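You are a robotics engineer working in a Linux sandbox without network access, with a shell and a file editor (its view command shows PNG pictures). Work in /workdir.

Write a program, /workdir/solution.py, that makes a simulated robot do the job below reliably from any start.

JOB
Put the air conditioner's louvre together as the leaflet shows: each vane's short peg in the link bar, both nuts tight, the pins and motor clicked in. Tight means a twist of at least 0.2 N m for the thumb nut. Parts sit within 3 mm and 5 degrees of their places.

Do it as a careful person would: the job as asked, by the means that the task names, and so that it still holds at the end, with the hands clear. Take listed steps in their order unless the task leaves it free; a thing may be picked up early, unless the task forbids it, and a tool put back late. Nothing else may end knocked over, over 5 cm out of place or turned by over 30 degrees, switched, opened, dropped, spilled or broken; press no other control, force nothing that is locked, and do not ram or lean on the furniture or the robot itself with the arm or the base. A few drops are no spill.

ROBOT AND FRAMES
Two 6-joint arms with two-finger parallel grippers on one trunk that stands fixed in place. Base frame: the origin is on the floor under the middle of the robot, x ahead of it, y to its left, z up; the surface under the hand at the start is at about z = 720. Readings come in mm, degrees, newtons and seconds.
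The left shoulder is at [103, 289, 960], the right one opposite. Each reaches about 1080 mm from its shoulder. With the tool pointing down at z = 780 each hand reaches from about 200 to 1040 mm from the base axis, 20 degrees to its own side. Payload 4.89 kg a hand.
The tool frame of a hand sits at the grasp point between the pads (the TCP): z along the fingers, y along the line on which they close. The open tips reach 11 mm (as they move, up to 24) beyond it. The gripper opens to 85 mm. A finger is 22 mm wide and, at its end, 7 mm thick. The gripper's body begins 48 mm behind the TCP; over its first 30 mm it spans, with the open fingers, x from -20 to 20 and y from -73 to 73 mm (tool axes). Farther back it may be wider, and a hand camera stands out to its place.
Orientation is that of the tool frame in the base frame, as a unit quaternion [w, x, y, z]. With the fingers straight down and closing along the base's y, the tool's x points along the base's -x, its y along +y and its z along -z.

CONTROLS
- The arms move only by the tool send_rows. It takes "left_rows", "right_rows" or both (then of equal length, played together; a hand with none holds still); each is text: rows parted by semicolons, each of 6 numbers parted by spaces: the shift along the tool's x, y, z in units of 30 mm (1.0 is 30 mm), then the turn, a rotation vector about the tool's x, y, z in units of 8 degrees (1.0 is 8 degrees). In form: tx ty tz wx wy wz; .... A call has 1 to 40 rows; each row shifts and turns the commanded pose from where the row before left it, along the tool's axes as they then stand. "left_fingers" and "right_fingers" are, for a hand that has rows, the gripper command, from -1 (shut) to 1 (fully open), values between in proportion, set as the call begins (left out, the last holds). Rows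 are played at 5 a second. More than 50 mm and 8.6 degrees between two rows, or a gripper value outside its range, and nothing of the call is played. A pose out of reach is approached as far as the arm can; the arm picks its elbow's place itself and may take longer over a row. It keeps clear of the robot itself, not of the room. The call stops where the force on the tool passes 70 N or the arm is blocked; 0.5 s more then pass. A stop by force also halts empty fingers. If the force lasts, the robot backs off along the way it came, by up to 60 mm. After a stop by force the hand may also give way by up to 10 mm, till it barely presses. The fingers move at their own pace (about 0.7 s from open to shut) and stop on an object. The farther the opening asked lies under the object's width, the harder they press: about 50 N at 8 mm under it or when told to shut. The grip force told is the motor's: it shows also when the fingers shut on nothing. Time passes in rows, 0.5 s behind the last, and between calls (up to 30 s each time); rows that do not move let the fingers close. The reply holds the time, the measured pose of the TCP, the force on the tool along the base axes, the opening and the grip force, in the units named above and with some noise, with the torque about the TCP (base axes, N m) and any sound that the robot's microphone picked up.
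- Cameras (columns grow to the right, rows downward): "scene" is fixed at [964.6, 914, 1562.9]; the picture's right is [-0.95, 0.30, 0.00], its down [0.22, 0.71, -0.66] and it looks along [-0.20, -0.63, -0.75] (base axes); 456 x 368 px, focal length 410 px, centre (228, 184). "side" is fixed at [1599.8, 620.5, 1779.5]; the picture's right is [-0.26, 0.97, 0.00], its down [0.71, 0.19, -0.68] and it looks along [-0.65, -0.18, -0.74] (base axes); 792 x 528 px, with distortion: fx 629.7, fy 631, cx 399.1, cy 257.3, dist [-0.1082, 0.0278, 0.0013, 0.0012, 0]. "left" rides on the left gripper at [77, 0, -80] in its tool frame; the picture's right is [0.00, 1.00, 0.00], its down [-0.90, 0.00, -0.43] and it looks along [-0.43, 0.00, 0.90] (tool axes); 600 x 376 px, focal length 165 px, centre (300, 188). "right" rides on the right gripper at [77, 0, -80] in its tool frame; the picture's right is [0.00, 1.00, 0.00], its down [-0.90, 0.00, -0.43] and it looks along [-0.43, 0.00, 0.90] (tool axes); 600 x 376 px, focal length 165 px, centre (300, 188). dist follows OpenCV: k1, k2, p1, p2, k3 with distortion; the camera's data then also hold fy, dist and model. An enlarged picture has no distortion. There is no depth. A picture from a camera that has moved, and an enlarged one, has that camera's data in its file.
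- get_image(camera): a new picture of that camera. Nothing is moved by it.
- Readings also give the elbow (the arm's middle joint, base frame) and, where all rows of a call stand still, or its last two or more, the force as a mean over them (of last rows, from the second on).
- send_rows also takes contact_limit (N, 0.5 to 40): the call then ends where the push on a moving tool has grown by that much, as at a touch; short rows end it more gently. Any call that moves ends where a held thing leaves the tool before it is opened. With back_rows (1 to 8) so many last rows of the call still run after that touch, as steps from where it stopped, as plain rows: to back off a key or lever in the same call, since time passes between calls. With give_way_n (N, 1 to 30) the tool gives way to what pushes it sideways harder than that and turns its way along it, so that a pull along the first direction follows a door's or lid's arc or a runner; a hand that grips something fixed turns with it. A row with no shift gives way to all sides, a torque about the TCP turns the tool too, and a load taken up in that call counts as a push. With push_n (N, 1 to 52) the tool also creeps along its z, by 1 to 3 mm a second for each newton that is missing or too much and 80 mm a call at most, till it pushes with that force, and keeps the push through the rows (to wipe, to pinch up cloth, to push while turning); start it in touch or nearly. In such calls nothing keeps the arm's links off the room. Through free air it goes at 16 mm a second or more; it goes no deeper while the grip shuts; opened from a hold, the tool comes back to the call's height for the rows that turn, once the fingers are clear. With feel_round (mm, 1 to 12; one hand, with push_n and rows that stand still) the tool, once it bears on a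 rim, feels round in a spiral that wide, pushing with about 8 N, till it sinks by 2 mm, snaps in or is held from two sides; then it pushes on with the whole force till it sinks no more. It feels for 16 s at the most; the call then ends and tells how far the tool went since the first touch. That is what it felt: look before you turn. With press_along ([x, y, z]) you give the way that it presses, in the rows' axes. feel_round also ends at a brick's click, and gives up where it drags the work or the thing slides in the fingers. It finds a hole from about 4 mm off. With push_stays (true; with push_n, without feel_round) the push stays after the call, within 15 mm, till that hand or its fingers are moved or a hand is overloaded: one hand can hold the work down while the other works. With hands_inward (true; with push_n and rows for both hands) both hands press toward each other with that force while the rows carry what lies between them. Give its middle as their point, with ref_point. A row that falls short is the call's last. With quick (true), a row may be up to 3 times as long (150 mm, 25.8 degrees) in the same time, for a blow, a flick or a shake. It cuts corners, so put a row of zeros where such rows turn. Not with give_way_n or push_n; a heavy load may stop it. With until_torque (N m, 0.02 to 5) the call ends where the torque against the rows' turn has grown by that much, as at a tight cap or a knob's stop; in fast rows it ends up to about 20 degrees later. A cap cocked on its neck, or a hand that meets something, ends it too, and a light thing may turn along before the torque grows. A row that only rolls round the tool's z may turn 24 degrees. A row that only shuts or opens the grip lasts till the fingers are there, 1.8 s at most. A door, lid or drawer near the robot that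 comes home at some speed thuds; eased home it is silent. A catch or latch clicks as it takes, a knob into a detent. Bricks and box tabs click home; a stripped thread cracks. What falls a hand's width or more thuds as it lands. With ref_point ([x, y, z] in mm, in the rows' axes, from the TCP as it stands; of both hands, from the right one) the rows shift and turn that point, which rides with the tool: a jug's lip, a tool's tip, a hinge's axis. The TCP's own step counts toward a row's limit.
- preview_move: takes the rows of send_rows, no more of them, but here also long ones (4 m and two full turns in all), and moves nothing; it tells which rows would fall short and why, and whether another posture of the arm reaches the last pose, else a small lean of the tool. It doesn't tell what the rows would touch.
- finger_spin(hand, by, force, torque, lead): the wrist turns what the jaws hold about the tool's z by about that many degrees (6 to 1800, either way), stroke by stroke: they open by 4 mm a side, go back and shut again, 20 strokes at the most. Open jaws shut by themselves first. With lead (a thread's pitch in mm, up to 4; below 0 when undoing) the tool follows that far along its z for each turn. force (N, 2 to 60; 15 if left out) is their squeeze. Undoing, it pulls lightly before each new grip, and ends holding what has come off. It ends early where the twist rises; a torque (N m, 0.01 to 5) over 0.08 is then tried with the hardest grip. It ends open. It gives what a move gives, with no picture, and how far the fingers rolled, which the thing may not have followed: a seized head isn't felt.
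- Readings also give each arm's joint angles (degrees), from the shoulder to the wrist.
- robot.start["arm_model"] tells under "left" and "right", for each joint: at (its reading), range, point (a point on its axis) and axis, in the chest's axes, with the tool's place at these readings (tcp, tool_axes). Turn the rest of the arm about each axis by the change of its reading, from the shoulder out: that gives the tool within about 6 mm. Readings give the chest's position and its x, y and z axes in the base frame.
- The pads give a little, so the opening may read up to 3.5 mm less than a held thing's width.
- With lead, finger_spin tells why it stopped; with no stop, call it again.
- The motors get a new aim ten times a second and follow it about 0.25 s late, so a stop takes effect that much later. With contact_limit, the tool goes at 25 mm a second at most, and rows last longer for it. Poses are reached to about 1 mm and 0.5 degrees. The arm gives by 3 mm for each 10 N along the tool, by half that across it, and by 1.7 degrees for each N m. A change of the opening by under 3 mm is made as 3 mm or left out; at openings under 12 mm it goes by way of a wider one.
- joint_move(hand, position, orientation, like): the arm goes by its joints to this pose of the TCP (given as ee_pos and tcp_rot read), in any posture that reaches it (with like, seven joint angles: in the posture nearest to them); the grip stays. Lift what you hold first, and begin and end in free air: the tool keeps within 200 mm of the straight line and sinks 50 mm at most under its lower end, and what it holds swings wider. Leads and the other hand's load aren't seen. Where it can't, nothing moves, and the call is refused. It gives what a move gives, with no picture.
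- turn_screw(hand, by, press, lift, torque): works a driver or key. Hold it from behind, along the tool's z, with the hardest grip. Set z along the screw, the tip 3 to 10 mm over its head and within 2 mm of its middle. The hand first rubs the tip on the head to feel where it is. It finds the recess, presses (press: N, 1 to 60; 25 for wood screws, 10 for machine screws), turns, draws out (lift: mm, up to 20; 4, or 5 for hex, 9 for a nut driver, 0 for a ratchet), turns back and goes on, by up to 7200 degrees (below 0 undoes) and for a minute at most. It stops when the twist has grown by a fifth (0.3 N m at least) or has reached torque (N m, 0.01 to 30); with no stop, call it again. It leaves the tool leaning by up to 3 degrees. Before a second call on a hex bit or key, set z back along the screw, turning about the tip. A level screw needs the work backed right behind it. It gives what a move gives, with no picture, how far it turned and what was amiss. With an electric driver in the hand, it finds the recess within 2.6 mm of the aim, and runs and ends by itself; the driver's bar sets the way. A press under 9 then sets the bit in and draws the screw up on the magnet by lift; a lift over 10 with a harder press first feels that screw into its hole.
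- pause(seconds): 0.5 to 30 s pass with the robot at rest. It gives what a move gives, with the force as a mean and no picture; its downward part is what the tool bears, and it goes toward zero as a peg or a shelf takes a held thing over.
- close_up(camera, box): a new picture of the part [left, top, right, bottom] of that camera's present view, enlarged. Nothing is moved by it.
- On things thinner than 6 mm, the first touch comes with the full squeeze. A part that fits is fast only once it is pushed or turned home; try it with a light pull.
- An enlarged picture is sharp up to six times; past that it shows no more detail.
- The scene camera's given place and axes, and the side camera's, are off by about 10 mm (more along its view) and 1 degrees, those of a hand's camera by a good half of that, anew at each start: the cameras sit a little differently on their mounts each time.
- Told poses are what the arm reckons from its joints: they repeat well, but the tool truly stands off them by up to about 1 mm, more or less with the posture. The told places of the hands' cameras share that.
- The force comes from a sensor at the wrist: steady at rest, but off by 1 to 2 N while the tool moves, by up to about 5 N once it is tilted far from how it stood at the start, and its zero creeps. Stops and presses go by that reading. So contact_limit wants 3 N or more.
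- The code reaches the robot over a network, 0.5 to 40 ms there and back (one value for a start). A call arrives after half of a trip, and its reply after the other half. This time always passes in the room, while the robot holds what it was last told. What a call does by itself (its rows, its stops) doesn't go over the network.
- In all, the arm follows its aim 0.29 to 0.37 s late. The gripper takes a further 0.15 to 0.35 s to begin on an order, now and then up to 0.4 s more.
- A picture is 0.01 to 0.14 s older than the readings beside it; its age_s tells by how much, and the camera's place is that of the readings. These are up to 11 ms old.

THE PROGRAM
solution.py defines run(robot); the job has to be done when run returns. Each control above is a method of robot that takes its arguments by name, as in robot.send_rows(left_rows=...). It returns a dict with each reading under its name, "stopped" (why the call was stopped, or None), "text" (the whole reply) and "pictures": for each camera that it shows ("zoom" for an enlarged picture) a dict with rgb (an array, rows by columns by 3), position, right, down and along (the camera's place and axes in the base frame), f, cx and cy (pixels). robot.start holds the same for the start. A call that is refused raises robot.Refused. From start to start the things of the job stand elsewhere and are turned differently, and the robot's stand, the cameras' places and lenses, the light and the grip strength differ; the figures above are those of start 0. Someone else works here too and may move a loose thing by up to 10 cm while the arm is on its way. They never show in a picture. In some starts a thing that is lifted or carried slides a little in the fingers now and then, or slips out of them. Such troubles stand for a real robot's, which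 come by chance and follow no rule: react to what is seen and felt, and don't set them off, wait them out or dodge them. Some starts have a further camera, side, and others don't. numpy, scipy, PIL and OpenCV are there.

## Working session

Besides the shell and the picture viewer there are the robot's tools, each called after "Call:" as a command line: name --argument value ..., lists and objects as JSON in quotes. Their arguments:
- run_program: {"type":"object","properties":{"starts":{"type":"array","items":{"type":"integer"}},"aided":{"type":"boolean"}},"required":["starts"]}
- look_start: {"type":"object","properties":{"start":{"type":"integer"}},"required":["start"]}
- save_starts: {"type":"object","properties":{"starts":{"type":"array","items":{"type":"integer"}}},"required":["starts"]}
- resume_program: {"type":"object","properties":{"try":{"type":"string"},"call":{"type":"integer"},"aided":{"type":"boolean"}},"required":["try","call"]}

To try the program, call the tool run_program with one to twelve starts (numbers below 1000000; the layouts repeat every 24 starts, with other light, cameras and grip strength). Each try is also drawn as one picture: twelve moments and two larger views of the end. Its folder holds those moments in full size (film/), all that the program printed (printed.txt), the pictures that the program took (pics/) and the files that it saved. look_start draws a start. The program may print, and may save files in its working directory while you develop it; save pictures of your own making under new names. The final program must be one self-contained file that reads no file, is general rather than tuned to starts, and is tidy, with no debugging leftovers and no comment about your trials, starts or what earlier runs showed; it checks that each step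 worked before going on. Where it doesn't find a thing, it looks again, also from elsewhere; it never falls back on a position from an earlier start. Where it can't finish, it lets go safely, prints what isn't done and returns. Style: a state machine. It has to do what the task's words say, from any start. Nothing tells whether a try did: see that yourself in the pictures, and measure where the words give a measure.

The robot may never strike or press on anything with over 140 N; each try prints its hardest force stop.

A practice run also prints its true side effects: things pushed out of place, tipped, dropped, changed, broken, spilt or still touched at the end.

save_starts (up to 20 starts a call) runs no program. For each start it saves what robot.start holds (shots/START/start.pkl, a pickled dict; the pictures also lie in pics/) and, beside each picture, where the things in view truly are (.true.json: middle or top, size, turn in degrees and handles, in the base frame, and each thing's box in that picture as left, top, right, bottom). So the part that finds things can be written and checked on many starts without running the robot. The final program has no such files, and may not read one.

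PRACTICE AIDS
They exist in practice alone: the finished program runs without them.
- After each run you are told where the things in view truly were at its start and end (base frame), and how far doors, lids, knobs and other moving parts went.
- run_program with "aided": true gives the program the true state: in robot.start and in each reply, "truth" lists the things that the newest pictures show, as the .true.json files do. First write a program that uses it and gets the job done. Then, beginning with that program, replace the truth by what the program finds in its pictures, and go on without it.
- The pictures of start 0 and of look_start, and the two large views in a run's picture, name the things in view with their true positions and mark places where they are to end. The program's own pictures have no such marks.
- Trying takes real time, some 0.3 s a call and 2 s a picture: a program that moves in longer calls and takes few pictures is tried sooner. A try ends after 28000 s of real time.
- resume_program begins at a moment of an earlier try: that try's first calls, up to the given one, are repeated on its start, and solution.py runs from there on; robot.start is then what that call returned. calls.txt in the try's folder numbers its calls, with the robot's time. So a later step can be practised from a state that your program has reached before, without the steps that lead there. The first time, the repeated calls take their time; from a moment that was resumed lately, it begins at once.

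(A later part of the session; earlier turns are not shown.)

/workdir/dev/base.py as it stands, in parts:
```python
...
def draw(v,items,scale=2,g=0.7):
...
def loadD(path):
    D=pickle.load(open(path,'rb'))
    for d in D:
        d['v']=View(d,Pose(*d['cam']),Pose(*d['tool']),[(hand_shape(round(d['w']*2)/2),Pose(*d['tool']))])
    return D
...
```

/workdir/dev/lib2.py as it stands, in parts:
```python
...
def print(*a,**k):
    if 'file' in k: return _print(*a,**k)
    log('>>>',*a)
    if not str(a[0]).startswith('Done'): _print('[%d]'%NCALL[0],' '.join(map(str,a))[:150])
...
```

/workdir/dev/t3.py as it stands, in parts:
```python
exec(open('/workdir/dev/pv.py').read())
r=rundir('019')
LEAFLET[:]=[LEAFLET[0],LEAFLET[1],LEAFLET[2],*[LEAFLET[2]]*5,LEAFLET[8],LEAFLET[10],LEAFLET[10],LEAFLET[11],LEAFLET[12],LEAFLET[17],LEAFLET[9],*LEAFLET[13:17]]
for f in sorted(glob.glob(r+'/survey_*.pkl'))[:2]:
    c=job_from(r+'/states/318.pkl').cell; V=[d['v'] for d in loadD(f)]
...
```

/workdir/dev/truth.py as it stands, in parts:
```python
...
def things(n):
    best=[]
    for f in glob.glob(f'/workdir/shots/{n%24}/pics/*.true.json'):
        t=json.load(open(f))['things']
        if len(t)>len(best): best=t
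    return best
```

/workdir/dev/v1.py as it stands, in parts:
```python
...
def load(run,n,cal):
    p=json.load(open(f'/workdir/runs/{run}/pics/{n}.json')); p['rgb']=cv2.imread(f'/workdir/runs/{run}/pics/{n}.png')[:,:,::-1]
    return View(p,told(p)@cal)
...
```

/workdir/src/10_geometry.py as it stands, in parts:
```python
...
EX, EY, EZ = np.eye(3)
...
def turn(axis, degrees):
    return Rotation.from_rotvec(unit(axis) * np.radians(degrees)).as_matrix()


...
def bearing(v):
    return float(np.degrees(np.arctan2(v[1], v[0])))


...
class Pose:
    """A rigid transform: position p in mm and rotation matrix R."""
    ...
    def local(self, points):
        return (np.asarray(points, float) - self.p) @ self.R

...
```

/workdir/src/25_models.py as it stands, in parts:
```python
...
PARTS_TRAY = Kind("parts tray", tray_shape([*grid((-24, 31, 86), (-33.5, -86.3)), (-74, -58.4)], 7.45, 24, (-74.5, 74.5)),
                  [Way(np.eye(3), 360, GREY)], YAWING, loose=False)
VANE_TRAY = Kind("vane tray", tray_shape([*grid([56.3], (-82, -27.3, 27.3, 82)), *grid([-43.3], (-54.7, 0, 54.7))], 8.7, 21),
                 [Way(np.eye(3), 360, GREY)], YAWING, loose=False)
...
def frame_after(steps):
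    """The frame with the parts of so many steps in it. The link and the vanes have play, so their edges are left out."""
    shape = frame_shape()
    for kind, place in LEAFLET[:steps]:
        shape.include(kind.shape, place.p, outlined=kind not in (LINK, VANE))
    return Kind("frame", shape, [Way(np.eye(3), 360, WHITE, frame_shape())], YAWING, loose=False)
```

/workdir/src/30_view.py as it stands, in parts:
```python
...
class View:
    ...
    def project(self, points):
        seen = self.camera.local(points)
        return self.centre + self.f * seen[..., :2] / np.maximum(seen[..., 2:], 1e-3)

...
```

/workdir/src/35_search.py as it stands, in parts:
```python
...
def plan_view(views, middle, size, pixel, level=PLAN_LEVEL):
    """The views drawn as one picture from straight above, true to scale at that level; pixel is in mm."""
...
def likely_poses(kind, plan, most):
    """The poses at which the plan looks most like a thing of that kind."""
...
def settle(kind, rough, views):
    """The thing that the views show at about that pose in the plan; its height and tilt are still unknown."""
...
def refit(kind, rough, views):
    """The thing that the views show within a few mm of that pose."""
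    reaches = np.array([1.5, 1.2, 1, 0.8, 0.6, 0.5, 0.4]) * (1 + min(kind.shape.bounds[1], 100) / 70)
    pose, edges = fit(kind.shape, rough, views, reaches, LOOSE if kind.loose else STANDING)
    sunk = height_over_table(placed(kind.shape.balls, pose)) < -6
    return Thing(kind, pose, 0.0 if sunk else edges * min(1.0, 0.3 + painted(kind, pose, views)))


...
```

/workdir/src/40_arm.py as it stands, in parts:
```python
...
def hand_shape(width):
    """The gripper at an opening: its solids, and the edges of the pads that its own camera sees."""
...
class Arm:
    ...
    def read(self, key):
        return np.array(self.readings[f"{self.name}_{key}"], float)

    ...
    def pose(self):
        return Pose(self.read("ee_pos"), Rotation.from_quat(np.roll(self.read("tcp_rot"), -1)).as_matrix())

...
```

Call:
run_program --starts '[84,85,86,87,88,89,90,91,92,93,94,95]'

```text
start 84: the program ran to its end; ended at 105 s after 68 calls; force stops 0; side effects: none; picture: runs/023_start84/film.png
truly, at the start (base frame, mm): louvre frame middle [771.0, 235.0, 805.0], turned 142.0 degrees; link bar middle [536.0, -8.0, 748.0], turned -47.0 degrees; louvre vane middle [1089.0, 421.0, 733.0], turned 45.0 degrees; louvre vane middle [948.0, 423.0, 740.0], turned 129.0 degrees; louvre vane middle [854.0, 444.0, 730.0], turned 115.0 degrees; louvre vane middle [1000.0, 360.0, 743.0], turned 139.0 degrees; louvre vane middle [855.0, 514.0, 733.0], turned 135.0 degrees; louvre vane middle [979.0, 530.0, 732.0], turned 48.0 degrees; louvre vane middle [1074.0, 379.0, 742.0], turned 103.0 degrees; top rail middle [584.0, 37.0, 741.0], turned -47.0 degrees; thumb nut middle [486.0, -145.0, 734.0], turned 38.0 degrees; thumb nut middle [397.0, -46.0, 734.0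], turned -5.0 degrees; pivot pin middle [367.0, 39.0, 731.0], turned -59.0 degrees; pivot pin middle [516.0, -35.0, 731.0], turned -170.0 degrees; pivot pin middle [397.0, 100.0, 727.0], turned 154.0 degrees; pivot pin middle [436.0, 147.0, 727.0], turned 129.0 degrees
truly, at the end (base frame, mm): louvre frame middle [771.0, 235.0, 805.0], turned 142.0 degrees; link bar middle [536.0, -8.0, 748.0], turned -47.0 degrees; louvre vane middle [1089.0, 421.0, 733.0], turned 45.0 degrees; louvre vane middle [948.0, 423.0, 740.0], turned 129.0 degrees; louvre vane middle [854.0, 444.0, 730.0], turned 115.0 degrees; louvre vane middle [1000.0, 360.0, 743.0], turned 139.0 degrees; louvre vane middle [855.0, 514.0, 733.0], turned 135.0 degrees; louvre vane middle [979.0, 530.0, 732.0], turned 48.0 degrees; louvre vane middle [1074.0, 379.0, 742.0], turned 103.0 degrees; top rail middle [584.0, 37.0, 741.0], turned -47.0 degrees; thumb nut middle [486.0, -145.0, 734.0], turned 38.0 degrees; thumb nut middle [397.0, -46.0, 734.0], turned -5.0 degrees; pivot pin middle [367.0, 39.0, 731.0], turned -59.0 degrees; pivot pin middle [516.0, -35.0, 731.0], turned -170.0 degrees; pivot pin middle [397.0, 100.0, 727.0], turned 154.0 degrees; pivot pin middle [436.0, 147.0, 727.0], turned 129.0 degrees

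start 85: the program ran to its end; ended at 56 s after 42 calls; force stops 0; side effects: none; picture: runs/023_start85/film.png
truly, at the start (base frame, mm): louvre frame middle [716.0, 180.0, 805.0], turned 136.0 degrees; link bar middle [468.0, -151.0, 740.0], turned -48.0 degrees; louvre vane middle [1004.0, 516.0, 733.0], turned 45.0 degrees; louvre vane middle [975.0, 335.0, 741.0], turned 112.0 degrees; louvre vane middle [929.0, 352.0, 739.0], turned 29.0 degrees; louvre vane middle [790.0, 421.0, 733.0], turned -135.0 degrees; louvre vane middle [822.0, 347.0, 729.0], turned 48.0 degrees; louvre vane middle [836.0, 464.0, 730.0], turned -88.0 degrees; louvre vane middle [908.0, 530.0, 730.0], turned 102.0 degrees; top rail middle [569.0, 25.0, 741.0], turned -45.0 degrees; thumb nut middle [343.0, 47.0, 732.0], turned 144.0 degrees; thumb nut middle [366.0, -2.0, 734.0], turned 22.0 degrees; pivot pin middle [394.0, 52.0, 731.0], turned 12.0 degrees; pivot pin middle [588.0, 80.0, 727.0], turned 11.0 degrees; pivot pin middle [349.0, -43.0, 734.0], turned -32.0 degrees; pivot pin middle [414.0, 115.0, 727.0], turned -122.0 degrees
truly, at the end (base frame, mm): louvre frame middle [716.0, 180.0, 805.0], turned 136.0 degrees; link bar middle [468.0, -151.0, 740.0], turned -48.0 degrees; louvre vane middle [1004.0, 516.0, 733.0], turned 45.0 degrees; louvre vane middle [975.0, 335.0, 741.0], turned 112.0 degrees; louvre vane middle [929.0, 352.0, 739.0], turned 29.0 degrees; louvre vane middle [790.0, 421.0, 733.0], turned -135.0 degrees; louvre vane middle [822.0, 347.0, 729.0], turned 48.0 degrees; louvre vane middle [836.0, 464.0, 730.0], turned -88.0 degrees; louvre vane middle [908.0, 530.0, 730.0], turned 102.0 degrees; top rail middle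 [569.0, 25.0, 741.0], turned -45.0 degrees; thumb nut middle [343.0, 47.0, 732.0], turned 144.0 degrees; thumb nut middle [366.0, -2.0, 734.0], turned 22.0 degrees; pivot pin middle [394.0, 52.0, 731.0], turned 12.0 degrees; pivot pin middle [588.0, 80.0, 727.0], turned 11.0 degrees; pivot pin middle [349.0, -43.0, 734.0], turned -32.0 degrees; pivot pin middle [414.0, 115.0, 727.0], turned -122.0 degrees
[24] survey the frame and its two trays are not all in sight
[42] CRASH Setback('the frame and its two trays are not all in sight') take_stock:1406 < survey:1394 < survey:2280 < run:2331

start 86: the program ran to its end; ended at 107 s after 70 calls; force stops 0; side effects: none; picture: runs/023_start86/film.png
truly, at the start (base frame, mm): louvre frame middle [694.0, 239.0, 805.0], turned -105.0 degrees; link bar middle [549.0, -52.0, 748.0], turned -48.0 degrees; louvre vane middle [1039.0, 454.0, 733.0], turned 41.0 degrees; louvre vane middle [917.0, 366.0, 730.0], turned 106.0 degrees; louvre vane middle [797.0, 360.0, 732.0], turned -138.0 degrees; louvre vane middle [873.0, 475.0, 730.0], turned -23.0 degrees; louvre vane middle [1091.0, 335.0, 733.0], turned -49.0 degrees; louvre vane middle [873.0, 311.0, 734.0], turned -139.0 degrees; louvre vane middle [988.0, 536.0, 734.0], turned 42.0 degrees; top rail middle [569.0, 25.0, 741.0], turned -45.0 degrees; thumb nut middle [442.0, 56.0, 734.0], turned -70.0 degrees; thumb nut middle [445.0, -22.0, 734.0], turned 127.0 degrees; pivot pin middle [402.0, -48.0, 731.0], turned 80.0 degrees; pivot pin middle [506.0, -81.0, 741.0], turned -45.0 degrees; pivot pin middle [347.0, 56.0, 727.0], turned 50.0 degrees; pivot pin middle [408.0, 121.0, 727.0], turned -92.0 degrees
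truly, at the end (base frame, mm): louvre frame middle [694.0, 239.0, 805.0], turned -105.0 degrees; link bar middle [549.0, -52.0, 748.0], turned -48.0 degrees; louvre vane middle [1039.0, 454.0, 733.0], turned 41.0 degrees; louvre vane middle [917.0, 366.0, 730.0], turned 106.0 degrees; louvre vane middle [797.0, 360.0, 732.0], turned -138.0 degrees; louvre vane middle [873.0, 475.0, 730.0], turned -23.0 degrees; louvre vane middle [1091.0, 335.0, 733.0], turned -49.0 degrees; louvre vane middle [873.0, 311.0, 734.0], turned -139.0 degrees; louvre vane middle [988.0, 536.0, 734.0], turned 42.0 degrees; top rail middle [569.0, 25.0, 741.0], turned -45.0 degrees; thumb nut middle [442.0, 56.0, 734.0], turned -70.0 degrees; thumb nut middle [445.0, -22.0, 734.0], turned 127.0 degrees; pivot pin middle [402.0, -48.0, 731.0], turned 80.0 degrees; pivot pin middle [506.0, -81.0, 741.0], turned -45.0 degrees; pivot pin middle [347.0, 56.0, 727.0], turned 50.0 degrees; pivot pin middle [408.0, 121.0, 727.0], turned -92.0 degrees

start 87: the program ran to its end; ended at 108 s after 68 calls; force stops 0; side effects: none; picture: runs/023_start87/film.png
truly, at the start (base frame, mm): louvre frame middle [745.0, 212.0, 805.0], turned 142.0 degrees; link bar middle [536.0, 4.0, 748.0], turned -37.0 degrees; louvre vane middle [915.0, 336.0, 733.0], turned -139.0 degrees; louvre vane middle [931.0, 379.0, 737.0], turned 17.0 degrees; louvre vane middle [1059.0, 489.0, 733.0], turned 33.0 degrees; louvre vane middle [831.0, 468.0, 737.0], turned -36.0 degrees; louvre vane middle [926.0, 543.0, 733.0], turned -132.0 degrees; louvre vane middle [898.0, 278.0, 726.0], turned -147.0 degrees; louvre vane middle [819.0, 453.0, 733.0], turned 144.0 degrees; top rail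 middle [575.0, 56.0, 741.0], turned -37.0 degrees; thumb nut middle [460.0, -17.0, 734.0], turned 113.0 degrees; thumb nut middle [423.0, -139.0, 730.0], turned -119.0 degrees; pivot pin middle [385.0, -76.0, 727.0], turned -45.0 degrees; pivot pin middle [491.0, -114.0, 731.0], turned 57.0 degrees; pivot pin middle [566.0, -60.0, 731.0], turned 46.0 degrees; pivot pin middle [331.0, -34.0, 727.0], turned -97.0 degrees
truly, at the end (base frame, mm): louvre frame middle [745.0, 212.0, 805.0], turned 142.0 degrees; link bar middle [536.0, 4.0, 748.0], turned -37.0 degrees; louvre vane middle [915.0, 336.0, 733.0], turned -139.0 degrees; louvre vane middle [931.0, 379.0, 737.0], turned 17.0 degrees; louvre vane middle [1059.0, 489.0, 733.0], turned 33.0 degrees; louvre vane middle [831.0, 468.0, 737.0], turned -36.0 degrees; louvre vane middle [926.0, 543.0, 733.0], turned -132.0 degrees; louvre vane middle [898.0, 278.0, 726.0], turned -147.0 degrees; louvre vane middle [819.0, 453.0, 733.0], turned 144.0 degrees; top rail middle [575.0, 56.0, 741.0], turned -37.0 degrees; thumb nut middle [460.0, -17.0, 734.0], turned 113.0 degrees; thumb nut middle [423.0, -139.0, 730.0], turned -119.0 degrees; pivot pin middle [385.0, -76.0, 727.0], turned -45.0 degrees; pivot pin middle [491.0, -114.0, 731.0], turned 57.0 degrees; pivot pin middle [566.0, -60.0, 731.0], turned 46.0 degrees; pivot pin middle [331.0, -34.0, 727.0], turned -97.0 degrees

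start 88: the program ran to its end; ended at 108 s after 70 calls; force stops 0; side effects: none; picture: runs/023_start88/film.png
truly, at the start (base frame, mm): louvre frame middle [734.0, 179.0, 805.0], turned 57.0 degrees; link bar middle [523.0, -21.0, 748.0], turned -45.0 degrees; louvre vane middle [868.0, 353.0, 732.0], turned -146.0 degrees; louvre vane middle [865.0, 503.0, 731.0], turned 130.0 degrees; louvre vane middle [1043.0, 401.0, 733.0], turned 46.0 degrees; louvre vane middle [961.0, 527.0, 732.0], turned 39.0 degrees; louvre vane middle [796.0, 397.0, 734.0], turned -132.0 degrees; louvre vane middle [866.0, 371.0, 742.0], turned -146.0 degrees; louvre vane middle [1072.0, 453.0, 734.0], turned 48.0 degrees; top rail middle [569.0, 25.0, 741.0], turned -45.0 degrees; thumb nut middle [305.0, 24.0, 730.0], turned 178.0 degrees; thumb nut middle [421.0, 4.0, 734.0], turned -87.0 degrees; pivot pin middle [460.0, -106.0, 731.0], turned -41.0 degrees; pivot pin middle [362.0, 42.0, 734.0], turned -72.0 degrees; pivot pin middle [478.0, -147.0, 731.0], turned -37.0 degrees; pivot pin middle [418.0, -54.0, 731.0], turned -158.0 degrees
truly, at the end (base frame, mm): louvre frame middle [734.0, 179.0, 805.0], turned 57.0 degrees; link bar middle [523.0, -21.0, 748.0], turned -45.0 degrees; louvre vane middle [868.0, 353.0, 732.0], turned -146.0 degrees; louvre vane middle [865.0, 503.0, 731.0], turned 130.0 degrees; louvre vane middle [1043.0, 401.0, 733.0], turned 46.0 degrees; louvre vane middle [961.0, 527.0, 732.0], turned 39.0 degrees; louvre vane middle [796.0, 397.0, 734.0], turned -132.0 degrees; louvre vane middle [866.0, 371.0, 742.0], turned -146.0 degrees; louvre vane middle [1072.0, 453.0, 734.0], turned 48.0 degrees; top rail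 middle [569.0, 25.0, 741.0], turned -45.0 degrees; thumb nut middle [305.0, 24.0, 730.0], turned 178.0 degrees; thumb nut middle [421.0, 4.0, 734.0], turned -87.0 degrees; pivot pin middle [460.0, -106.0, 731.0], turned -41.0 degrees; pivot pin middle [362.0, 42.0, 734.0], turned -72.0 degrees; pivot pin middle [478.0, -147.0, 731.0], turned -37.0 degrees; pivot pin middle [418.0, -54.0, 731.0], turned -158.0 degrees

start 89: the program ran to its end; ended at 106 s after 70 calls; force stops 0; side effects: none; picture: runs/023_start89/film.png
truly, at the start (base frame, mm): louvre frame middle [722.0, 177.0, 805.0], turned -51.0 degrees; link bar middle [504.0, -21.0, 748.0], turned -46.0 degrees; louvre vane middle [1075.0, 319.0, 733.0], turned -38.0 degrees; louvre vane middle [894.0, 497.0, 730.0], turned 176.0 degrees; louvre vane middle [1018.0, 539.0, 733.0], turned -128.0 degrees; louvre vane middle [1039.0, 476.0, 733.0], turned 52.0 degrees; louvre vane middle [860.0, 391.0, 736.0], turned -144.0 degrees; louvre vane middle [896.0, 334.0, 733.0], turned -126.0 degrees; louvre vane middle [793.0, 455.0, 734.0], turned 143.0 degrees; top rail middle [569.0, 25.0, 741.0], turned -45.0 degrees; thumb nut middle [332.0, 36.0, 732.0], turned -168.0 degrees; thumb nut middle [406.0, 110.0, 732.0], turned 65.0 degrees; pivot pin middle [381.0, -54.0, 731.0], turned 55.0 degrees; pivot pin middle [619.0, 37.0, 733.0], turned 24.0 degrees; pivot pin middle [648.0, 9.0, 733.0], turned 53.0 degrees; pivot pin middle [389.0, 54.0, 731.0], turned 131.0 degrees
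truly, at the end (base frame, mm): louvre frame middle [722.0, 177.0, 805.0], turned -51.0 degrees; link bar middle [504.0, -21.0, 748.0], turned -46.0 degrees; louvre vane middle [1075.0, 319.0, 733.0], turned -38.0 degrees; louvre vane middle [894.0, 497.0, 730.0], turned 176.0 degrees; louvre vane middle [1018.0, 539.0, 733.0], turned -128.0 degrees; louvre vane middle [1039.0, 476.0, 733.0], turned 52.0 degrees; louvre vane middle [860.0, 391.0, 736.0], turned -144.0 degrees; louvre vane middle [896.0, 334.0, 733.0], turned -126.0 degrees; louvre vane middle [793.0, 455.0, 734.0], turned 143.0 degrees; top rail middle [569.0, 25.0, 741.0], turned -45.0 degrees; thumb nut middle [332.0, 36.0, 732.0], turned -168.0 degrees; thumb nut middle [406.0, 110.0, 732.0], turned 65.0 degrees; pivot pin middle [381.0, -54.0, 731.0], turned 55.0 degrees; pivot pin middle [619.0, 37.0, 733.0], turned 24.0 degrees; pivot pin middle [648.0, 9.0, 733.0], turned 53.0 degrees; pivot pin middle [389.0, 54.0, 731.0], turned 131.0 degrees

start 90: the program ran to its end; ended at 105 s after 68 calls; force stops 0; side effects: none; picture: runs/023_start90/film.png
truly, at the start (base frame, mm): louvre frame middle [800.0, 106.0, 805.0], turned 118.0 degrees; link bar middle [587.0, -84.0, 748.0], turned -45.0 degrees; louvre vane middle [929.0, 327.0, 740.0], turned 117.0 degrees; louvre vane middle [1113.0, 380.0, 734.0], turned 7.0 degrees; louvre vane middle [962.0, 273.0, 736.0], turned 171.0 degrees; louvre vane middle [848.0, 338.0, 734.0], turned 104.0 degrees; louvre vane middle [871.0, 267.0, 729.0], turned 37.0 degrees; louvre vane middle [945.0, 428.0, 734.0], turned 175.0 degrees; louvre vane middle [1056.0, 362.0, 733.0], turned -26.0 degrees; top rail middle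 [633.0, -39.0, 741.0], turned -45.0 degrees; thumb nut middle [518.0, -63.0, 734.0], turned -146.0 degrees; thumb nut middle [435.0, -151.0, 732.0], turned 73.0 degrees; pivot pin middle [718.0, -48.0, 727.0], turned -27.0 degrees; pivot pin middle [385.0, -95.0, 732.0], turned -141.0 degrees; pivot pin middle [475.0, -165.0, 734.0], turned 44.0 degrees; pivot pin middle [426.0, -74.0, 731.0], turned -121.0 degrees
truly, at the end (base frame, mm): louvre frame middle [800.0, 106.0, 805.0], turned 118.0 degrees; link bar middle [587.0, -84.0, 748.0], turned -45.0 degrees; louvre vane middle [929.0, 327.0, 740.0], turned 117.0 degrees; louvre vane middle [1113.0, 380.0, 734.0], turned 7.0 degrees; louvre vane middle [962.0, 273.0, 736.0], turned 171.0 degrees; louvre vane middle [848.0, 338.0, 734.0], turned 104.0 degrees; louvre vane middle [871.0, 267.0, 729.0], turned 37.0 degrees; louvre vane middle [945.0, 428.0, 734.0], turned 175.0 degrees; louvre vane middle [1056.0, 362.0, 733.0], turned -26.0 degrees; top rail middle [633.0, -39.0, 741.0], turned -45.0 degrees; thumb nut middle [518.0, -63.0, 734.0], turned -146.0 degrees; thumb nut middle [435.0, -151.0, 732.0], turned 73.0 degrees; pivot pin middle [718.0, -48.0, 727.0], turned -27.0 degrees; pivot pin middle [385.0, -95.0, 732.0], turned -141.0 degrees; pivot pin middle [475.0, -165.0, 734.0], turned 44.0 degrees; pivot pin middle [426.0, -74.0, 731.0], turned -121.0 degrees

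start 91: the program ran to its end; ended at 104 s after 68 calls; force stops 0; side effects: none; picture: runs/023_start91/film.png
truly, at the start (base frame, mm): louvre frame middle [677.0, 229.0, 805.0], turned -49.0 degrees; link bar middle [536.0, 38.0, 748.0], turned 136.0 degrees; louvre vane middle [728.0, 510.0, 724.0], turned -45.0 degrees; louvre vane middle [951.0, 348.0, 733.0], turned 45.0 degrees; louvre vane middle [957.0, 642.0, 734.0], turned 45.0 degrees; louvre vane middle [1016.0, 528.0, 730.0], turned 17.0 degrees; louvre vane middle [1093.0, 513.0, 734.0], turned 45.0 degrees; louvre vane middle [851.0, 532.0, 730.0], turned 177.0 degrees; louvre vane middle [1065.0, 388.0, 733.0], turned -45.0 degrees; top rail middle [569.0, 77.0, 741.0], turned -45.0 degrees; thumb nut middle [377.0, 93.0, 734.0], turned -146.0 degrees; thumb nut middle [419.0, 52.0, 734.0], turned 116.0 degrees; pivot pin middle [451.0, -49.0, 731.0], turned 127.0 degrees; pivot pin middle [319.0, 25.0, 733.0], turned -130.0 degrees; pivot pin middle [423.0, -51.0, 731.0], turned 23.0 degrees; pivot pin middle [362.0, -2.0, 734.0], turned 6.0 degrees
truly, at the end (base frame, mm): louvre frame middle [677.0, 229.0, 805.0], turned -49.0 degrees; link bar middle [536.0, 38.0, 748.0], turned 136.0 degrees; louvre vane middle [728.0, 510.0, 724.0], turned -45.0 degrees; louvre vane middle [951.0, 348.0, 733.0], turned 45.0 degrees; louvre vane middle [957.0, 642.0, 734.0], turned 45.0 degrees; louvre vane middle [1016.0, 528.0, 730.0], turned 17.0 degrees; louvre vane middle [1093.0, 513.0, 734.0], turned 45.0 degrees; louvre vane middle [851.0, 532.0, 730.0], turned 177.0 degrees; louvre vane middle [1065.0, 388.0, 733.0], turned -45.0 degrees; top rail middle [569.0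, 77.0, 741.0], turned -45.0 degrees; thumb nut middle [377.0, 93.0, 734.0], turned -146.0 degrees; thumb nut middle [419.0, 52.0, 734.0], turned 116.0 degrees; pivot pin middle [451.0, -49.0, 731.0], turned 127.0 degrees; pivot pin middle [319.0, 25.0, 733.0], turned -130.0 degrees; pivot pin middle [423.0, -51.0, 731.0], turned 23.0 degrees; pivot pin middle [362.0, -2.0, 734.0], turned 6.0 degrees

start 92: the program ran to its end; ended at 112 s after 70 calls; force stops 0; side effects: none; picture: runs/023_start92/film.png
truly, at the start (base frame, mm): louvre frame middle [723.0, 179.0, 805.0], turned -166.0 degrees; link bar middle [523.0, -21.0, 748.0], turned -45.0 degrees; louvre vane middle [904.0, 545.0, 733.0], turned 135.0 degrees; louvre vane middle [783.0, 463.0, 734.0], turned 134.0 degrees; louvre vane middle [891.0, 331.0, 733.0], turned -135.0 degrees; louvre vane middle [1012.0, 446.0, 734.0], turned -62.0 degrees; louvre vane middle [1006.0, 544.0, 733.0], turned -135.0 degrees; louvre vane middle [867.0, 450.0, 730.0], turned -38.0 degrees; louvre vane middle [1018.0, 342.0, 730.0], turned 143.0 degrees; top rail middle [569.0, 25.0, 741.0], turned -45.0 degrees; thumb nut middle [547.0, -99.0, 734.0], turned 115.0 degrees; thumb nut middle [436.0, 149.0, 730.0], turned -4.0 degrees; pivot pin middle [330.0, 42.0, 727.0], turned 83.0 degrees; pivot pin middle [389.0, 99.0, 727.0], turned -155.0 degrees; pivot pin middle [460.0, -15.0, 731.0], turned 106.0 degrees; pivot pin middle [459.0, -140.0, 731.0], turned 38.0 degrees
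truly, at the end (base frame, mm): louvre frame middle [723.0, 179.0, 805.0], turned -166.0 degrees; link bar middle [523.0, -21.0, 748.0], turned -45.0 degrees; louvre vane middle [904.0, 545.0, 733.0], turned 135.0 degrees; louvre vane middle [783.0, 463.0, 734.0], turned 134.0 degrees; louvre vane middle [891.0, 331.0, 733.0], turned -135.0 degrees; louvre vane middle [1012.0, 446.0, 734.0], turned -62.0 degrees; louvre vane middle [1006.0, 544.0, 733.0], turned -135.0 degrees; louvre vane middle [867.0, 450.0, 730.0], turned -38.0 degrees; louvre vane middle [1018.0, 342.0, 730.0], turned 143.0 degrees; top rail middle [569.0, 25.0, 741.0], turned -45.0 degrees; thumb nut middle [547.0, -99.0, 734.0], turned 115.0 degrees; thumb nut middle [436.0, 149.0, 730.0], turned -4.0 degrees; pivot pin middle [330.0, 42.0, 727.0], turned 83.0 degrees; pivot pin middle [389.0, 99.0, 727.0], turned -155.0 degrees; pivot pin middle [460.0, -15.0, 731.0], turned 106.0 degrees; pivot pin middle [459.0, -140.0, 731.0], turned 38.0 degrees

start 93: the program ran to its end; ended at 136 s after 88 calls; force stops 0; side effects: none; picture: runs/023_start93/film.png
truly, at the start (base frame, mm): louvre frame middle [735.0, 197.0, 805.0], turned 106.0 degrees; link bar middle [523.0, -21.0, 748.0], turned -45.0 degrees; louvre vane middle [810.0, 412.0, 733.0], turned -135.0 degrees; louvre vane middle [968.0, 554.0, 734.0], turned 45.0 degrees; louvre vane middle [1027.0, 523.0, 733.0], turned -135.0 degrees; louvre vane middle [904.0, 306.0, 734.0], turned -135.0 degrees; louvre vane middle [1082.0, 442.0, 733.0], turned 40.0 degrees; louvre vane middle [853.0, 510.0, 733.0], turned 135.0 degrees; louvre vane middle [1091.0, 332.0, 734.0], turned -45.0 degrees; top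 rail middle [569.0, 25.0, 741.0], turned -45.0 degrees; thumb nut middle [414.0, -131.0, 732.0], turned -41.0 degrees; thumb nut middle [525.0, 141.0, 732.0], turned 84.0 degrees; pivot pin middle [484.0, -130.0, 731.0], turned -6.0 degrees; pivot pin middle [461.0, -19.0, 731.0], turned 53.0 degrees; pivot pin middle [544.0, -120.0, 741.0], turned -45.0 degrees; pivot pin middle [363.0, 43.0, 734.0], turned -45.0 degrees
truly, at the end (base frame, mm): louvre frame middle [735.0, 197.0, 805.0], turned 106.0 degrees; link bar middle [523.0, -21.0, 748.0], turned -45.0 degrees; louvre vane middle [810.0, 412.0, 733.0], turned -135.0 degrees; louvre vane middle [968.0, 554.0, 734.0], turned 45.0 degrees; louvre vane middle [1027.0, 523.0, 733.0], turned -135.0 degrees; louvre vane middle [904.0, 306.0, 734.0], turned -135.0 degrees; louvre vane middle [1082.0, 442.0, 733.0], turned 40.0 degrees; louvre vane middle [853.0, 510.0, 733.0], turned 135.0 degrees; louvre vane middle [1091.0, 332.0, 734.0], turned -45.0 degrees; top rail middle [569.0, 25.0, 741.0], turned -45.0 degrees; thumb nut middle [414.0, -131.0, 732.0], turned -41.0 degrees; thumb nut middle [525.0, 141.0, 732.0], turned 84.0 degrees; pivot pin middle [484.0, -130.0, 731.0], turned -6.0 degrees; pivot pin middle [461.0, -19.0, 731.0], turned 53.0 degrees; pivot pin middle [544.0, -120.0, 741.0], turned -45.0 degrees; pivot pin middle [363.0, 43.0, 734.0], turned -45.0 degrees
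[24] survey the frame and its two trays are not all in sight

start 94: the program ran to its end; ended at 114 s after 70 calls; force stops 0; side effects: none; picture: runs/023_start94/film.png
truly, at the start (base frame, mm): louvre frame middle [725.0, 166.0, 805.0], turned -73.0 degrees; link bar middle [523.0, -21.0, 748.0], turned -45.0 degrees; louvre vane middle [791.0, 376.0, 732.0], turned 45.0 degrees; louvre vane middle [926.0, 382.0, 735.0], turned -153.0 degrees; louvre vane middle [1085.0, 463.0, 733.0], turned -135.0 degrees; louvre vane middle [866.0, 511.0, 733.0], turned 104.0 degrees; louvre vane middle [1032.0, 521.0, 733.0], turned -135.0 degrees; louvre vane middle [816.0, 485.0, 734.0], turned 134.0 degrees; louvre vane middle [871.0, 328.0, 734.0], turned -135.0 degrees; top rail middle [569.0, 25.0, 741.0], turned -45.0 degrees; thumb nut middle [422.0, 26.0, 734.0], turned 109.0 degrees; thumb nut middle [349.0, 64.0, 730.0], turned 35.0 degrees; pivot pin middle [480.0, -13.0, 731.0], turned -47.0 degrees; pivot pin middle [381.0, 94.0, 727.0], turned 105.0 degrees; pivot pin middle [428.0, 85.0, 731.0], turned 76.0 degrees; pivot pin middle [375.0, -18.0, 731.0], turned -2.0 degrees
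truly, at the end (base frame, mm): louvre frame middle [725.0, 166.0, 805.0], turned -73.0 degrees; link bar middle [523.0, -21.0, 748.0], turned -45.0 degrees; louvre vane middle [791.0, 376.0, 732.0], turned 45.0 degrees; louvre vane middle [926.0, 382.0, 735.0], turned -153.0 degrees; louvre vane middle [1085.0, 463.0, 733.0], turned -135.0 degrees; louvre vane middle [866.0, 511.0, 733.0], turned 104.0 degrees; louvre vane middle [1032.0, 521.0, 733.0], turned -135.0 degrees; louvre vane middle [816.0, 485.0, 734.0], turned 134.0 degrees; louvre vane middle [871.0, 328.0, 734.0], turned -135.0 degrees; top rail middle [569.0, 25.0, 741.0], turned -45.0 degrees; thumb nut middle [422.0, 26.0, 734.0], turned 109.0 degrees; thumb nut middle [349.0, 64.0, 730.0], turned 35.0 degrees; pivot pin middle [480.0, -13.0, 731.0], turned -47.0 degrees; pivot pin middle [381.0, 94.0, 727.0], turned 105.0 degrees; pivot pin middle [428.0, 85.0, 731.0], turned 76.0 degrees; pivot pin middle [375.0, -18.0, 731.0], turned -2.0 degrees

start 95: the program ran to its end; ended at 105 s after 68 calls; force stops 0; side effects: none; picture: runs/023_start95/film.png
truly, at the start (base frame, mm): louvre frame middle [687.0, 199.0, 805.0], turned 142.0 degrees; link bar middle [534.0, -17.0, 748.0], turned -47.0 degrees; louvre vane middle [1005.0, 312.0, 738.0], turned 13.0 degrees; louvre vane middle [815.0, 279.0, 726.0], turned 91.0 degrees; louvre vane middle [895.0, 534.0, 733.0], turned 132.0 degrees; louvre vane middle [1022.0, 470.0, 733.0], turned 41.0 degrees; louvre vane middle [916.0, 362.0, 730.0], turned -36.0 degrees; louvre vane middle [813.0, 474.0, 733.0], turned 131.0 degrees; louvre vane middle [1016.0, 345.0, 733.0], turned -34.0 degrees; top rail middle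 [582.0, 27.0, 741.0], turned -47.0 degrees; thumb nut middle [409.0, 41.0, 734.0], turned -47.0 degrees; thumb nut middle [365.0, -80.0, 730.0], turned 125.0 degrees; pivot pin middle [312.0, -1.0, 727.0], turned -152.0 degrees; pivot pin middle [426.0, 87.0, 731.0], turned -17.0 degrees; pivot pin middle [443.0, -88.0, 731.0], turned 81.0 degrees; pivot pin middle [333.0, 32.0, 727.0], turned 153.0 degrees
truly, at the end (base frame, mm): louvre frame middle [687.0, 199.0, 805.0], turned 142.0 degrees; link bar middle [534.0, -17.0, 748.0], turned -47.0 degrees; louvre vane middle [1005.0, 312.0, 738.0], turned 13.0 degrees; louvre vane middle [815.0, 279.0, 726.0], turned 91.0 degrees; louvre vane middle [895.0, 534.0, 733.0], turned 132.0 degrees; louvre vane middle [1022.0, 470.0, 733.0], turned 41.0 degrees; louvre vane middle [916.0, 362.0, 730.0], turned -36.0 degrees; louvre vane middle [813.0, 474.0, 733.0], turned 131.0 degrees; louvre vane middle [1016.0, 345.0, 733.0], turned -34.0 degrees; top rail middle [582.0, 27.0, 741.0], turned -47.0 degrees; thumb nut middle [409.0, 41.0, 734.0], turned -47.0 degrees; thumb nut middle [365.0, -80.0, 730.0], turned 125.0 degrees; pivot pin middle [312.0, -1.0, 727.0], turned -152.0 degrees; pivot pin middle [426.0, 87.0, 731.0], turned -17.0 degrees; pivot pin middle [443.0, -88.0, 731.0], turned 81.0 degrees; pivot pin middle [333.0, 32.0, 727.0], turned 153.0 degrees
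```

```bash
cd /workdir; for d in runs/022* runs/023*; do echo -n "${d#*start}: "; grep "survey frame" $d/log.txt | tail -1 | python3 -c "
import sys,re,collections
l=sys.stdin.read(); T=re.findall(r'(\w+) (-?\d+),(-?\d+),(\d+)/(\d+) q(\d+)',l); D=collections.defaultdict(list)
for t in T: D[t[0]].append(t[5]+('/'+t[4] if t[0]=='motor' else ''))
print(' '.join(k[:2]+':'+','.join(v) for k,v in D.items()))"; done
```

```text
72: fr:87 tr:78,62 ba:88 va:81,80,80,74,50 ra:97 nu:91,84 pi:93,93,92,89,87,86 mo:52/66
73: fr:84 tr:72,68 ba:78 va:92,89,88,80,61 ra:92 nu:88,83 pi:92,92,88,81,70,59 mo:47/108
74: 
75: fr:86 tr:72,68 ba:84 va:87,85,83,83,81,67 ra:88 nu:89,87 pi:89,84,84,80,75 mo:68/91
76: fr:85 tr:68,62 ba:78 va:87,77,77,75,56,48 ra:80 nu:87,83 pi:89,89,89,86,84,77
77: fr:91 tr:78,68 ba:97 va:91,89,85,81,72,56,48 ra:89 nu:94,47 pi:95,93,91,81,80,74 mo:56/85
78: fr:90 tr:77,61 ba:88 va:89,87,85,52,47,46 ra:97 nu:97,92 pi:96,93,88,81,81 mo:65/88
79: fr:53 tr:78,56 ba:85 va:92,91,90,88,83,48,48 ra:97 nu:92,91 pi:96,94,91,96,89,86 mo:65/90
80: fr:95 tr:80,71 ba:92 va:91,91,84,83,80,78,64 ra:96 nu:90,90 pi:94,93,91,86,55,55 mo:70/93
81: fr:62 tr:73,64 ba:82 va:86,83,73,50,47 ra:79 nu:92,91 pi:91,91,90,86,85,75 mo:77/86
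82: fr:91 tr:77,66 ba:85 va:93,88,85,83,79 ra:93 nu:93,93 pi:95,91,87,86,81,68 mo:70/89
83: fr:95 tr:79,67 ba:88 va:91,89,87,85,84,83,62 ra:99 nu:94,93 pi:91,91,89,89,82,78 mo:83/88
84: fr:90 tr:72,51 ba:91 va:86,84,83,71,51,50,49 ra:89 nu:91,86 pi:95,92,90,90,89,82 mo:86/0
85: 
86: fr:95 tr:72,70 ba:85 va:92,86,86,86,84,80,55 ra:98 nu:98,93 pi:94,87,86,79,81 mo:65/95
87: fr:90 tr:79,63 ba:91 va:86,84,82,81,79,76,68 ra:81 nu:96,90 pi:98,97,96,87,82 mo:72/97
88: fr:63 tr:81,65 ba:92 va:92,85,83,83,49,47,45 ra:99 nu:98,91 pi:95,94,94,91,87,85 mo:69/98
89: fr:94 tr:77,71 ba:84 va:93,92,88,84,82,77,60 ra:98 nu:96,90 pi:98,95,88,85,86,85 mo:78/92
90: fr:47 tr:76,67 ba:90 va:84,67,57,52 ra:96 nu:94,86 pi:95,93,87,85,80 mo:78/88
91: fr:93 tr:80,68 ba:87 va:92,91,90,88,85,55,47 ra:86 nu:93,93 pi:93,92,89,87,89,83 mo:75/18
92: fr:94 tr:77,69 ba:84 va:93,92,90,89,87,87,86 ra:99 nu:94,92 pi:96,88,84,80,79,77 mo:45/91
93: fr:64 tr:75,67 ba:89 va:91,89,89,89,87,87,83 ra:92 nu:93,91 pi:94,94,89,87,85,66 mo:55/89
94: fr:85 tr:79,65 ba:89 va:89,89,82,80,62 ra:97 nu:98,93 pi:99,89,89,89,82,71 mo:79/91
95: fr:93 tr:80,74 ba:87 va:92,90,88,86,85,77 ra:94 nu:98,95 pi:90,87,83,81,81,80 mo:85/91
```

```bash
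cd /workdir && cat > dev/bench.py <<'E'
exec(open('/workdir/dev/pv.py').read())
from multiprocessing import Pool
def sdir(n): return glob.glob('/workdir/runs/02[23]_start%d'%n)[0]
def sviews(n,k=0):
    fs=sorted(glob.glob(sdir(n)+'/survey_*.pkl'),key=lambda f:int(f.split('_')[-1][:-4])); return [d['v'] for d in loadD(fs[k])] if k<len(fs) else None
def iviews(n):
    return [(pickle.load(open(f.replace('in_','at_'),'rb')),[d['v'] for d in loadD(f)]) for f in sorted(glob.glob(sdir(n)+'/in_*.pkl'),key=lambda f:int(f.split('_')[-1][:-4]))]
def true_frame(n):
    t=[x for x in things(n) if x['name']=='louvre frame'][0]; return Pose([*t['centre'][:2],744],turn(EZ,t['yaw']))
def ferr(pose,n):
    t=true_frame(n); d=t.local(pose.p); return '%.0f,%.0f,%.0f'%(d[0],d[1],(bearing(pose.x)-bearing(t.x)+180)%360-180)
E
cat > dev/b1.py <<'E'
exec(open('/workdir/dev/bench.py').read())
def one(n):
    V=sviews(n); plan=plan_view(V,[720,130],(1000,1250),2.5); k=frame_after(0)
    P=likely_poses(k,plan,5); S=[settle(k,p,V) for p in P]
    return '%d true q%.2f | '%(n,refit(k,true_frame(n),V).support)+' '.join('%s>%s q%.2f |'%(ferr(p,n),ferr(s.pose,n),s.support) for p,s in zip(P,S))
with Pool(2) as p:
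    for l in p.map(one,[72,74,79,81,85,88,90,93]): print(l)
V=sviews(74); a=plan_view(V,[720,130],(1000,1250),2); V=sviews(85); b=plan_view(V,[720,130],(1000,1250),2)
cv2.imwrite('v/a.png',np.hstack([bgr(a),bgr(b)]))
E
time python3 dev/b1.py
```

```text
72 true q0.86 | 3,-1,2>2,-0,-0 q0.86 | -1,-4,-178>2,-0,180 q0.67 | -102,-8,2>-100,-0,-0 q0.46 | -301,6,63>-305,10,65 q0.26 |
74 true q0.87 | -1,-4,-0>0,-0,-0 q0.87 | 34,3,180>34,-0,180 q0.30 | 64,-5,-3>68,-0,-0 q0.39 | -73,-4,2>-68,1,-0 q0.28 | 108,-3,-3>103,-1,-1 q0.34 |
79 true q0.81 | -31,2,2>-35,1,-0 q0.46 | 5,0,180>-1,0,180 q0.52 | 33,-10,-5>33,0,-0 q0.46 | -375,-12,61>-372,-17,61 q0.22 | -375,-12,-119>-369,-12,-119 q0.21 |
81 true q0.84 | -2,4,0>-0,-1,-0 q0.84 | 34,5,-180>34,-1,-180 q0.30 | 176,243,-64>171,235,-63 q0.21 | -76,-4,0>-68,-1,-0 q0.36 | 64,-2,0>67,-0,0 q0.37 |
85 true q0.86 | 6,1,-179>-1,0,-179 q0.70 | 2,-3,1>-1,0,1 q0.86 | -61,-2,1>-69,-0,1 q0.42 | -72,2,179>-69,-0,-179 q0.27 | 73,3,-179>68,1,-179 q0.22 |
88 true q0.90 | 2,5,-0>0,0,-0 q0.90 | -31,1,180>-34,0,180 q0.39 | -71,-1,2>-68,1,-0 q0.40 | 73,-3,-5>68,-0,-0 q0.41 | 3,-299,-21>-3,-295,-21 q0.27 |
90 true q0.91 | 35,-3,-2>34,-1,-3 q0.25 | 38,1,178>34,0,-180 q0.37 | -68,-5,0>-68,-0,0 q0.46 | -70,2,178>-68,-0,-180 q0.30 | 107,-7,-4>102,-7,-5 q0.18 |
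93 true q0.90 | 3,3,-180>0,0,-180 q0.74 | 3,3,1>0,0,0 q0.90 | -60,0,1>-68,0,0 q0.40 | -65,2,-180>-68,0,-180 q0.29 | 76,3,-180>68,1,-180 q0.25 |
real	0m7.557s
user	0m12.761s
sys	0m0.481s
```

View /workdir/v/a.png

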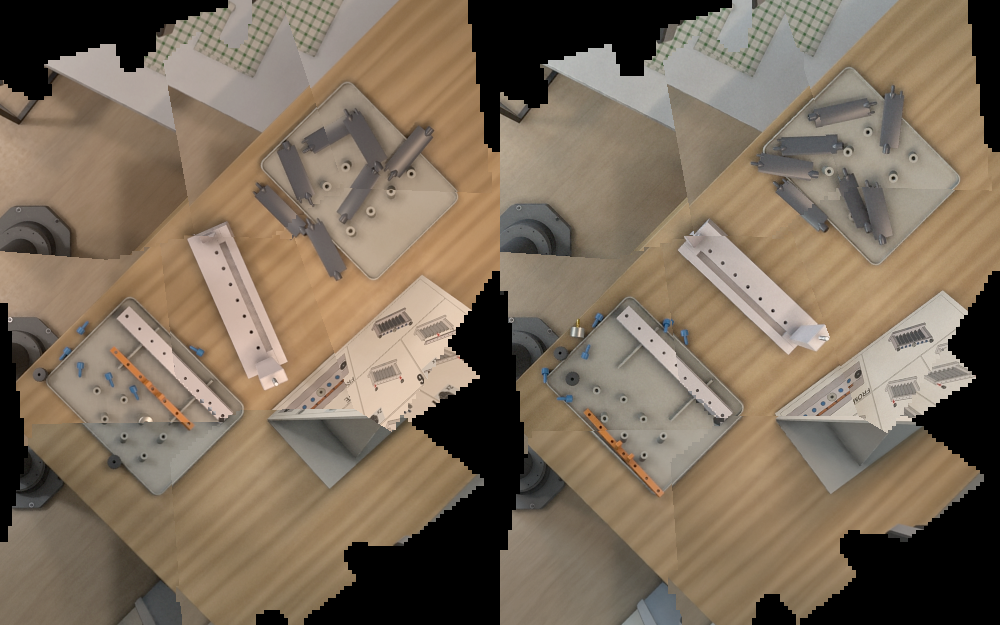

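```bash
cd /workdir && sed -i "s/return \[d\['v'\] for d in loadD(fs\[k\])\] if/return opened(loadD(fs[k])) if/; s/\[d\['v'\] for d in loadD(f)\]/opened(loadD(f))/" dev/bench.py && cat >> dev/bench.py <<'E'
def opened(D):
    for d in D: d['v'].screens=[(hand_shape(85.),d['v'].tool)]
    return [d['v'] for d in D]
E
cat > dev/b1.py <<'E'
exec(open('/workdir/dev/bench.py').read())
def one(n):
    V=sviews(n); plan=plan_view(V,[720,130],(1000,1250),2.5); o='%d '%n
    for k in (PARTS_TRAY,VANE_TRAY):
        P=likely_poses(k,plan,5); S=[settle(k,p,V) for p in P]
        o+='\n   '+' '.join('%d,%d,%d q%.2f |'%(*s.pose.p[:2],bearing(s.pose.x),s.support) for p,s in zip(P,S))
    return o
with Pool(2) as p:
    for l in p.map(one,[72,74,84,85,93]): print(l)
V=sviews(84); plan=plan_view(V,[720,130],(1000,1250),2.5); ims=[]
for k in (PARTS_TRAY,VANE_TRAY):
    s=max((settle(k,p,V) for p in likely_poses(k,plan,5)),key=lambda s:s.support)
    for v in sorted(V,key=lambda v:np.linalg.norm(v.project(s.pose.p)-v.centre*0-[300,188]))[:1]: ims.append(draw(v,[s.body],1.25))
cv2.imwrite('v/a.png',np.hstack(ims))
E
time python3 dev/b1.py
```

```text
72 
   506,-34,-45 q0.79 | 464,-76,-45 q0.32 | 462,-78,135 q0.28 | 478,58,69 q0.22 | 869,437,46 q0.30 |
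   948,407,-42 q0.62 | 515,-66,-76 q0.17 | 515,-93,-135 q0.27 | 523,-22,-49 q0.21 | 496,-61,-38 q0.20 |
74 
   507,-36,-45 q0.75 | 462,-80,44 q0.29 | 470,-75,-47 q0.32 | 510,-44,-108 q0.18 | 469,2,-45 q0.44 |
   941,392,-43 q0.38 | 511,-58,-38 q0.19 | 492,-20,-44 q0.30 | 500,28,45 q0.16 | 503,-39,-107 q0.16 |
84 
   519,-21,-47 q0.73 | 959,425,150 q0.21 | 519,-22,132 q0.36 | 929,-136,126 q0.21 | 525,-94,-130 q0.22 |
   955,410,-42 q0.51 | 519,-76,43 q0.31 | 932,438,-119 q0.18 | 922,498,45 q0.22 | 981,428,141 q0.23 |
85 
   507,-41,-41 q0.37 | 493,-30,77 q0.16 | 563,-41,43 q0.23 | 484,28,-120 q0.20 | 915,407,135 q0.31 |
   946,421,-45 q0.63 | 942,-33,-143 q0.22 | 521,-12,129 q0.18 | 551,-52,-136 q0.17 | 542,-54,35 q0.16 |
93 
   509,-35,-42 q0.39 | 1007,399,-135 q0.24 | 931,388,-143 q0.21 | 420,14,56 q0.23 | 972,435,-135 q0.28 |
   956,408,-45 q0.66 | 917,-103,137 q0.17 | 952,379,26 q0.22 | 522,-27,-49 q0.18 | 1037,329,135 q0.36 |
real	0m10.576s
user	0m15.798s
sys	0m0.419s
```

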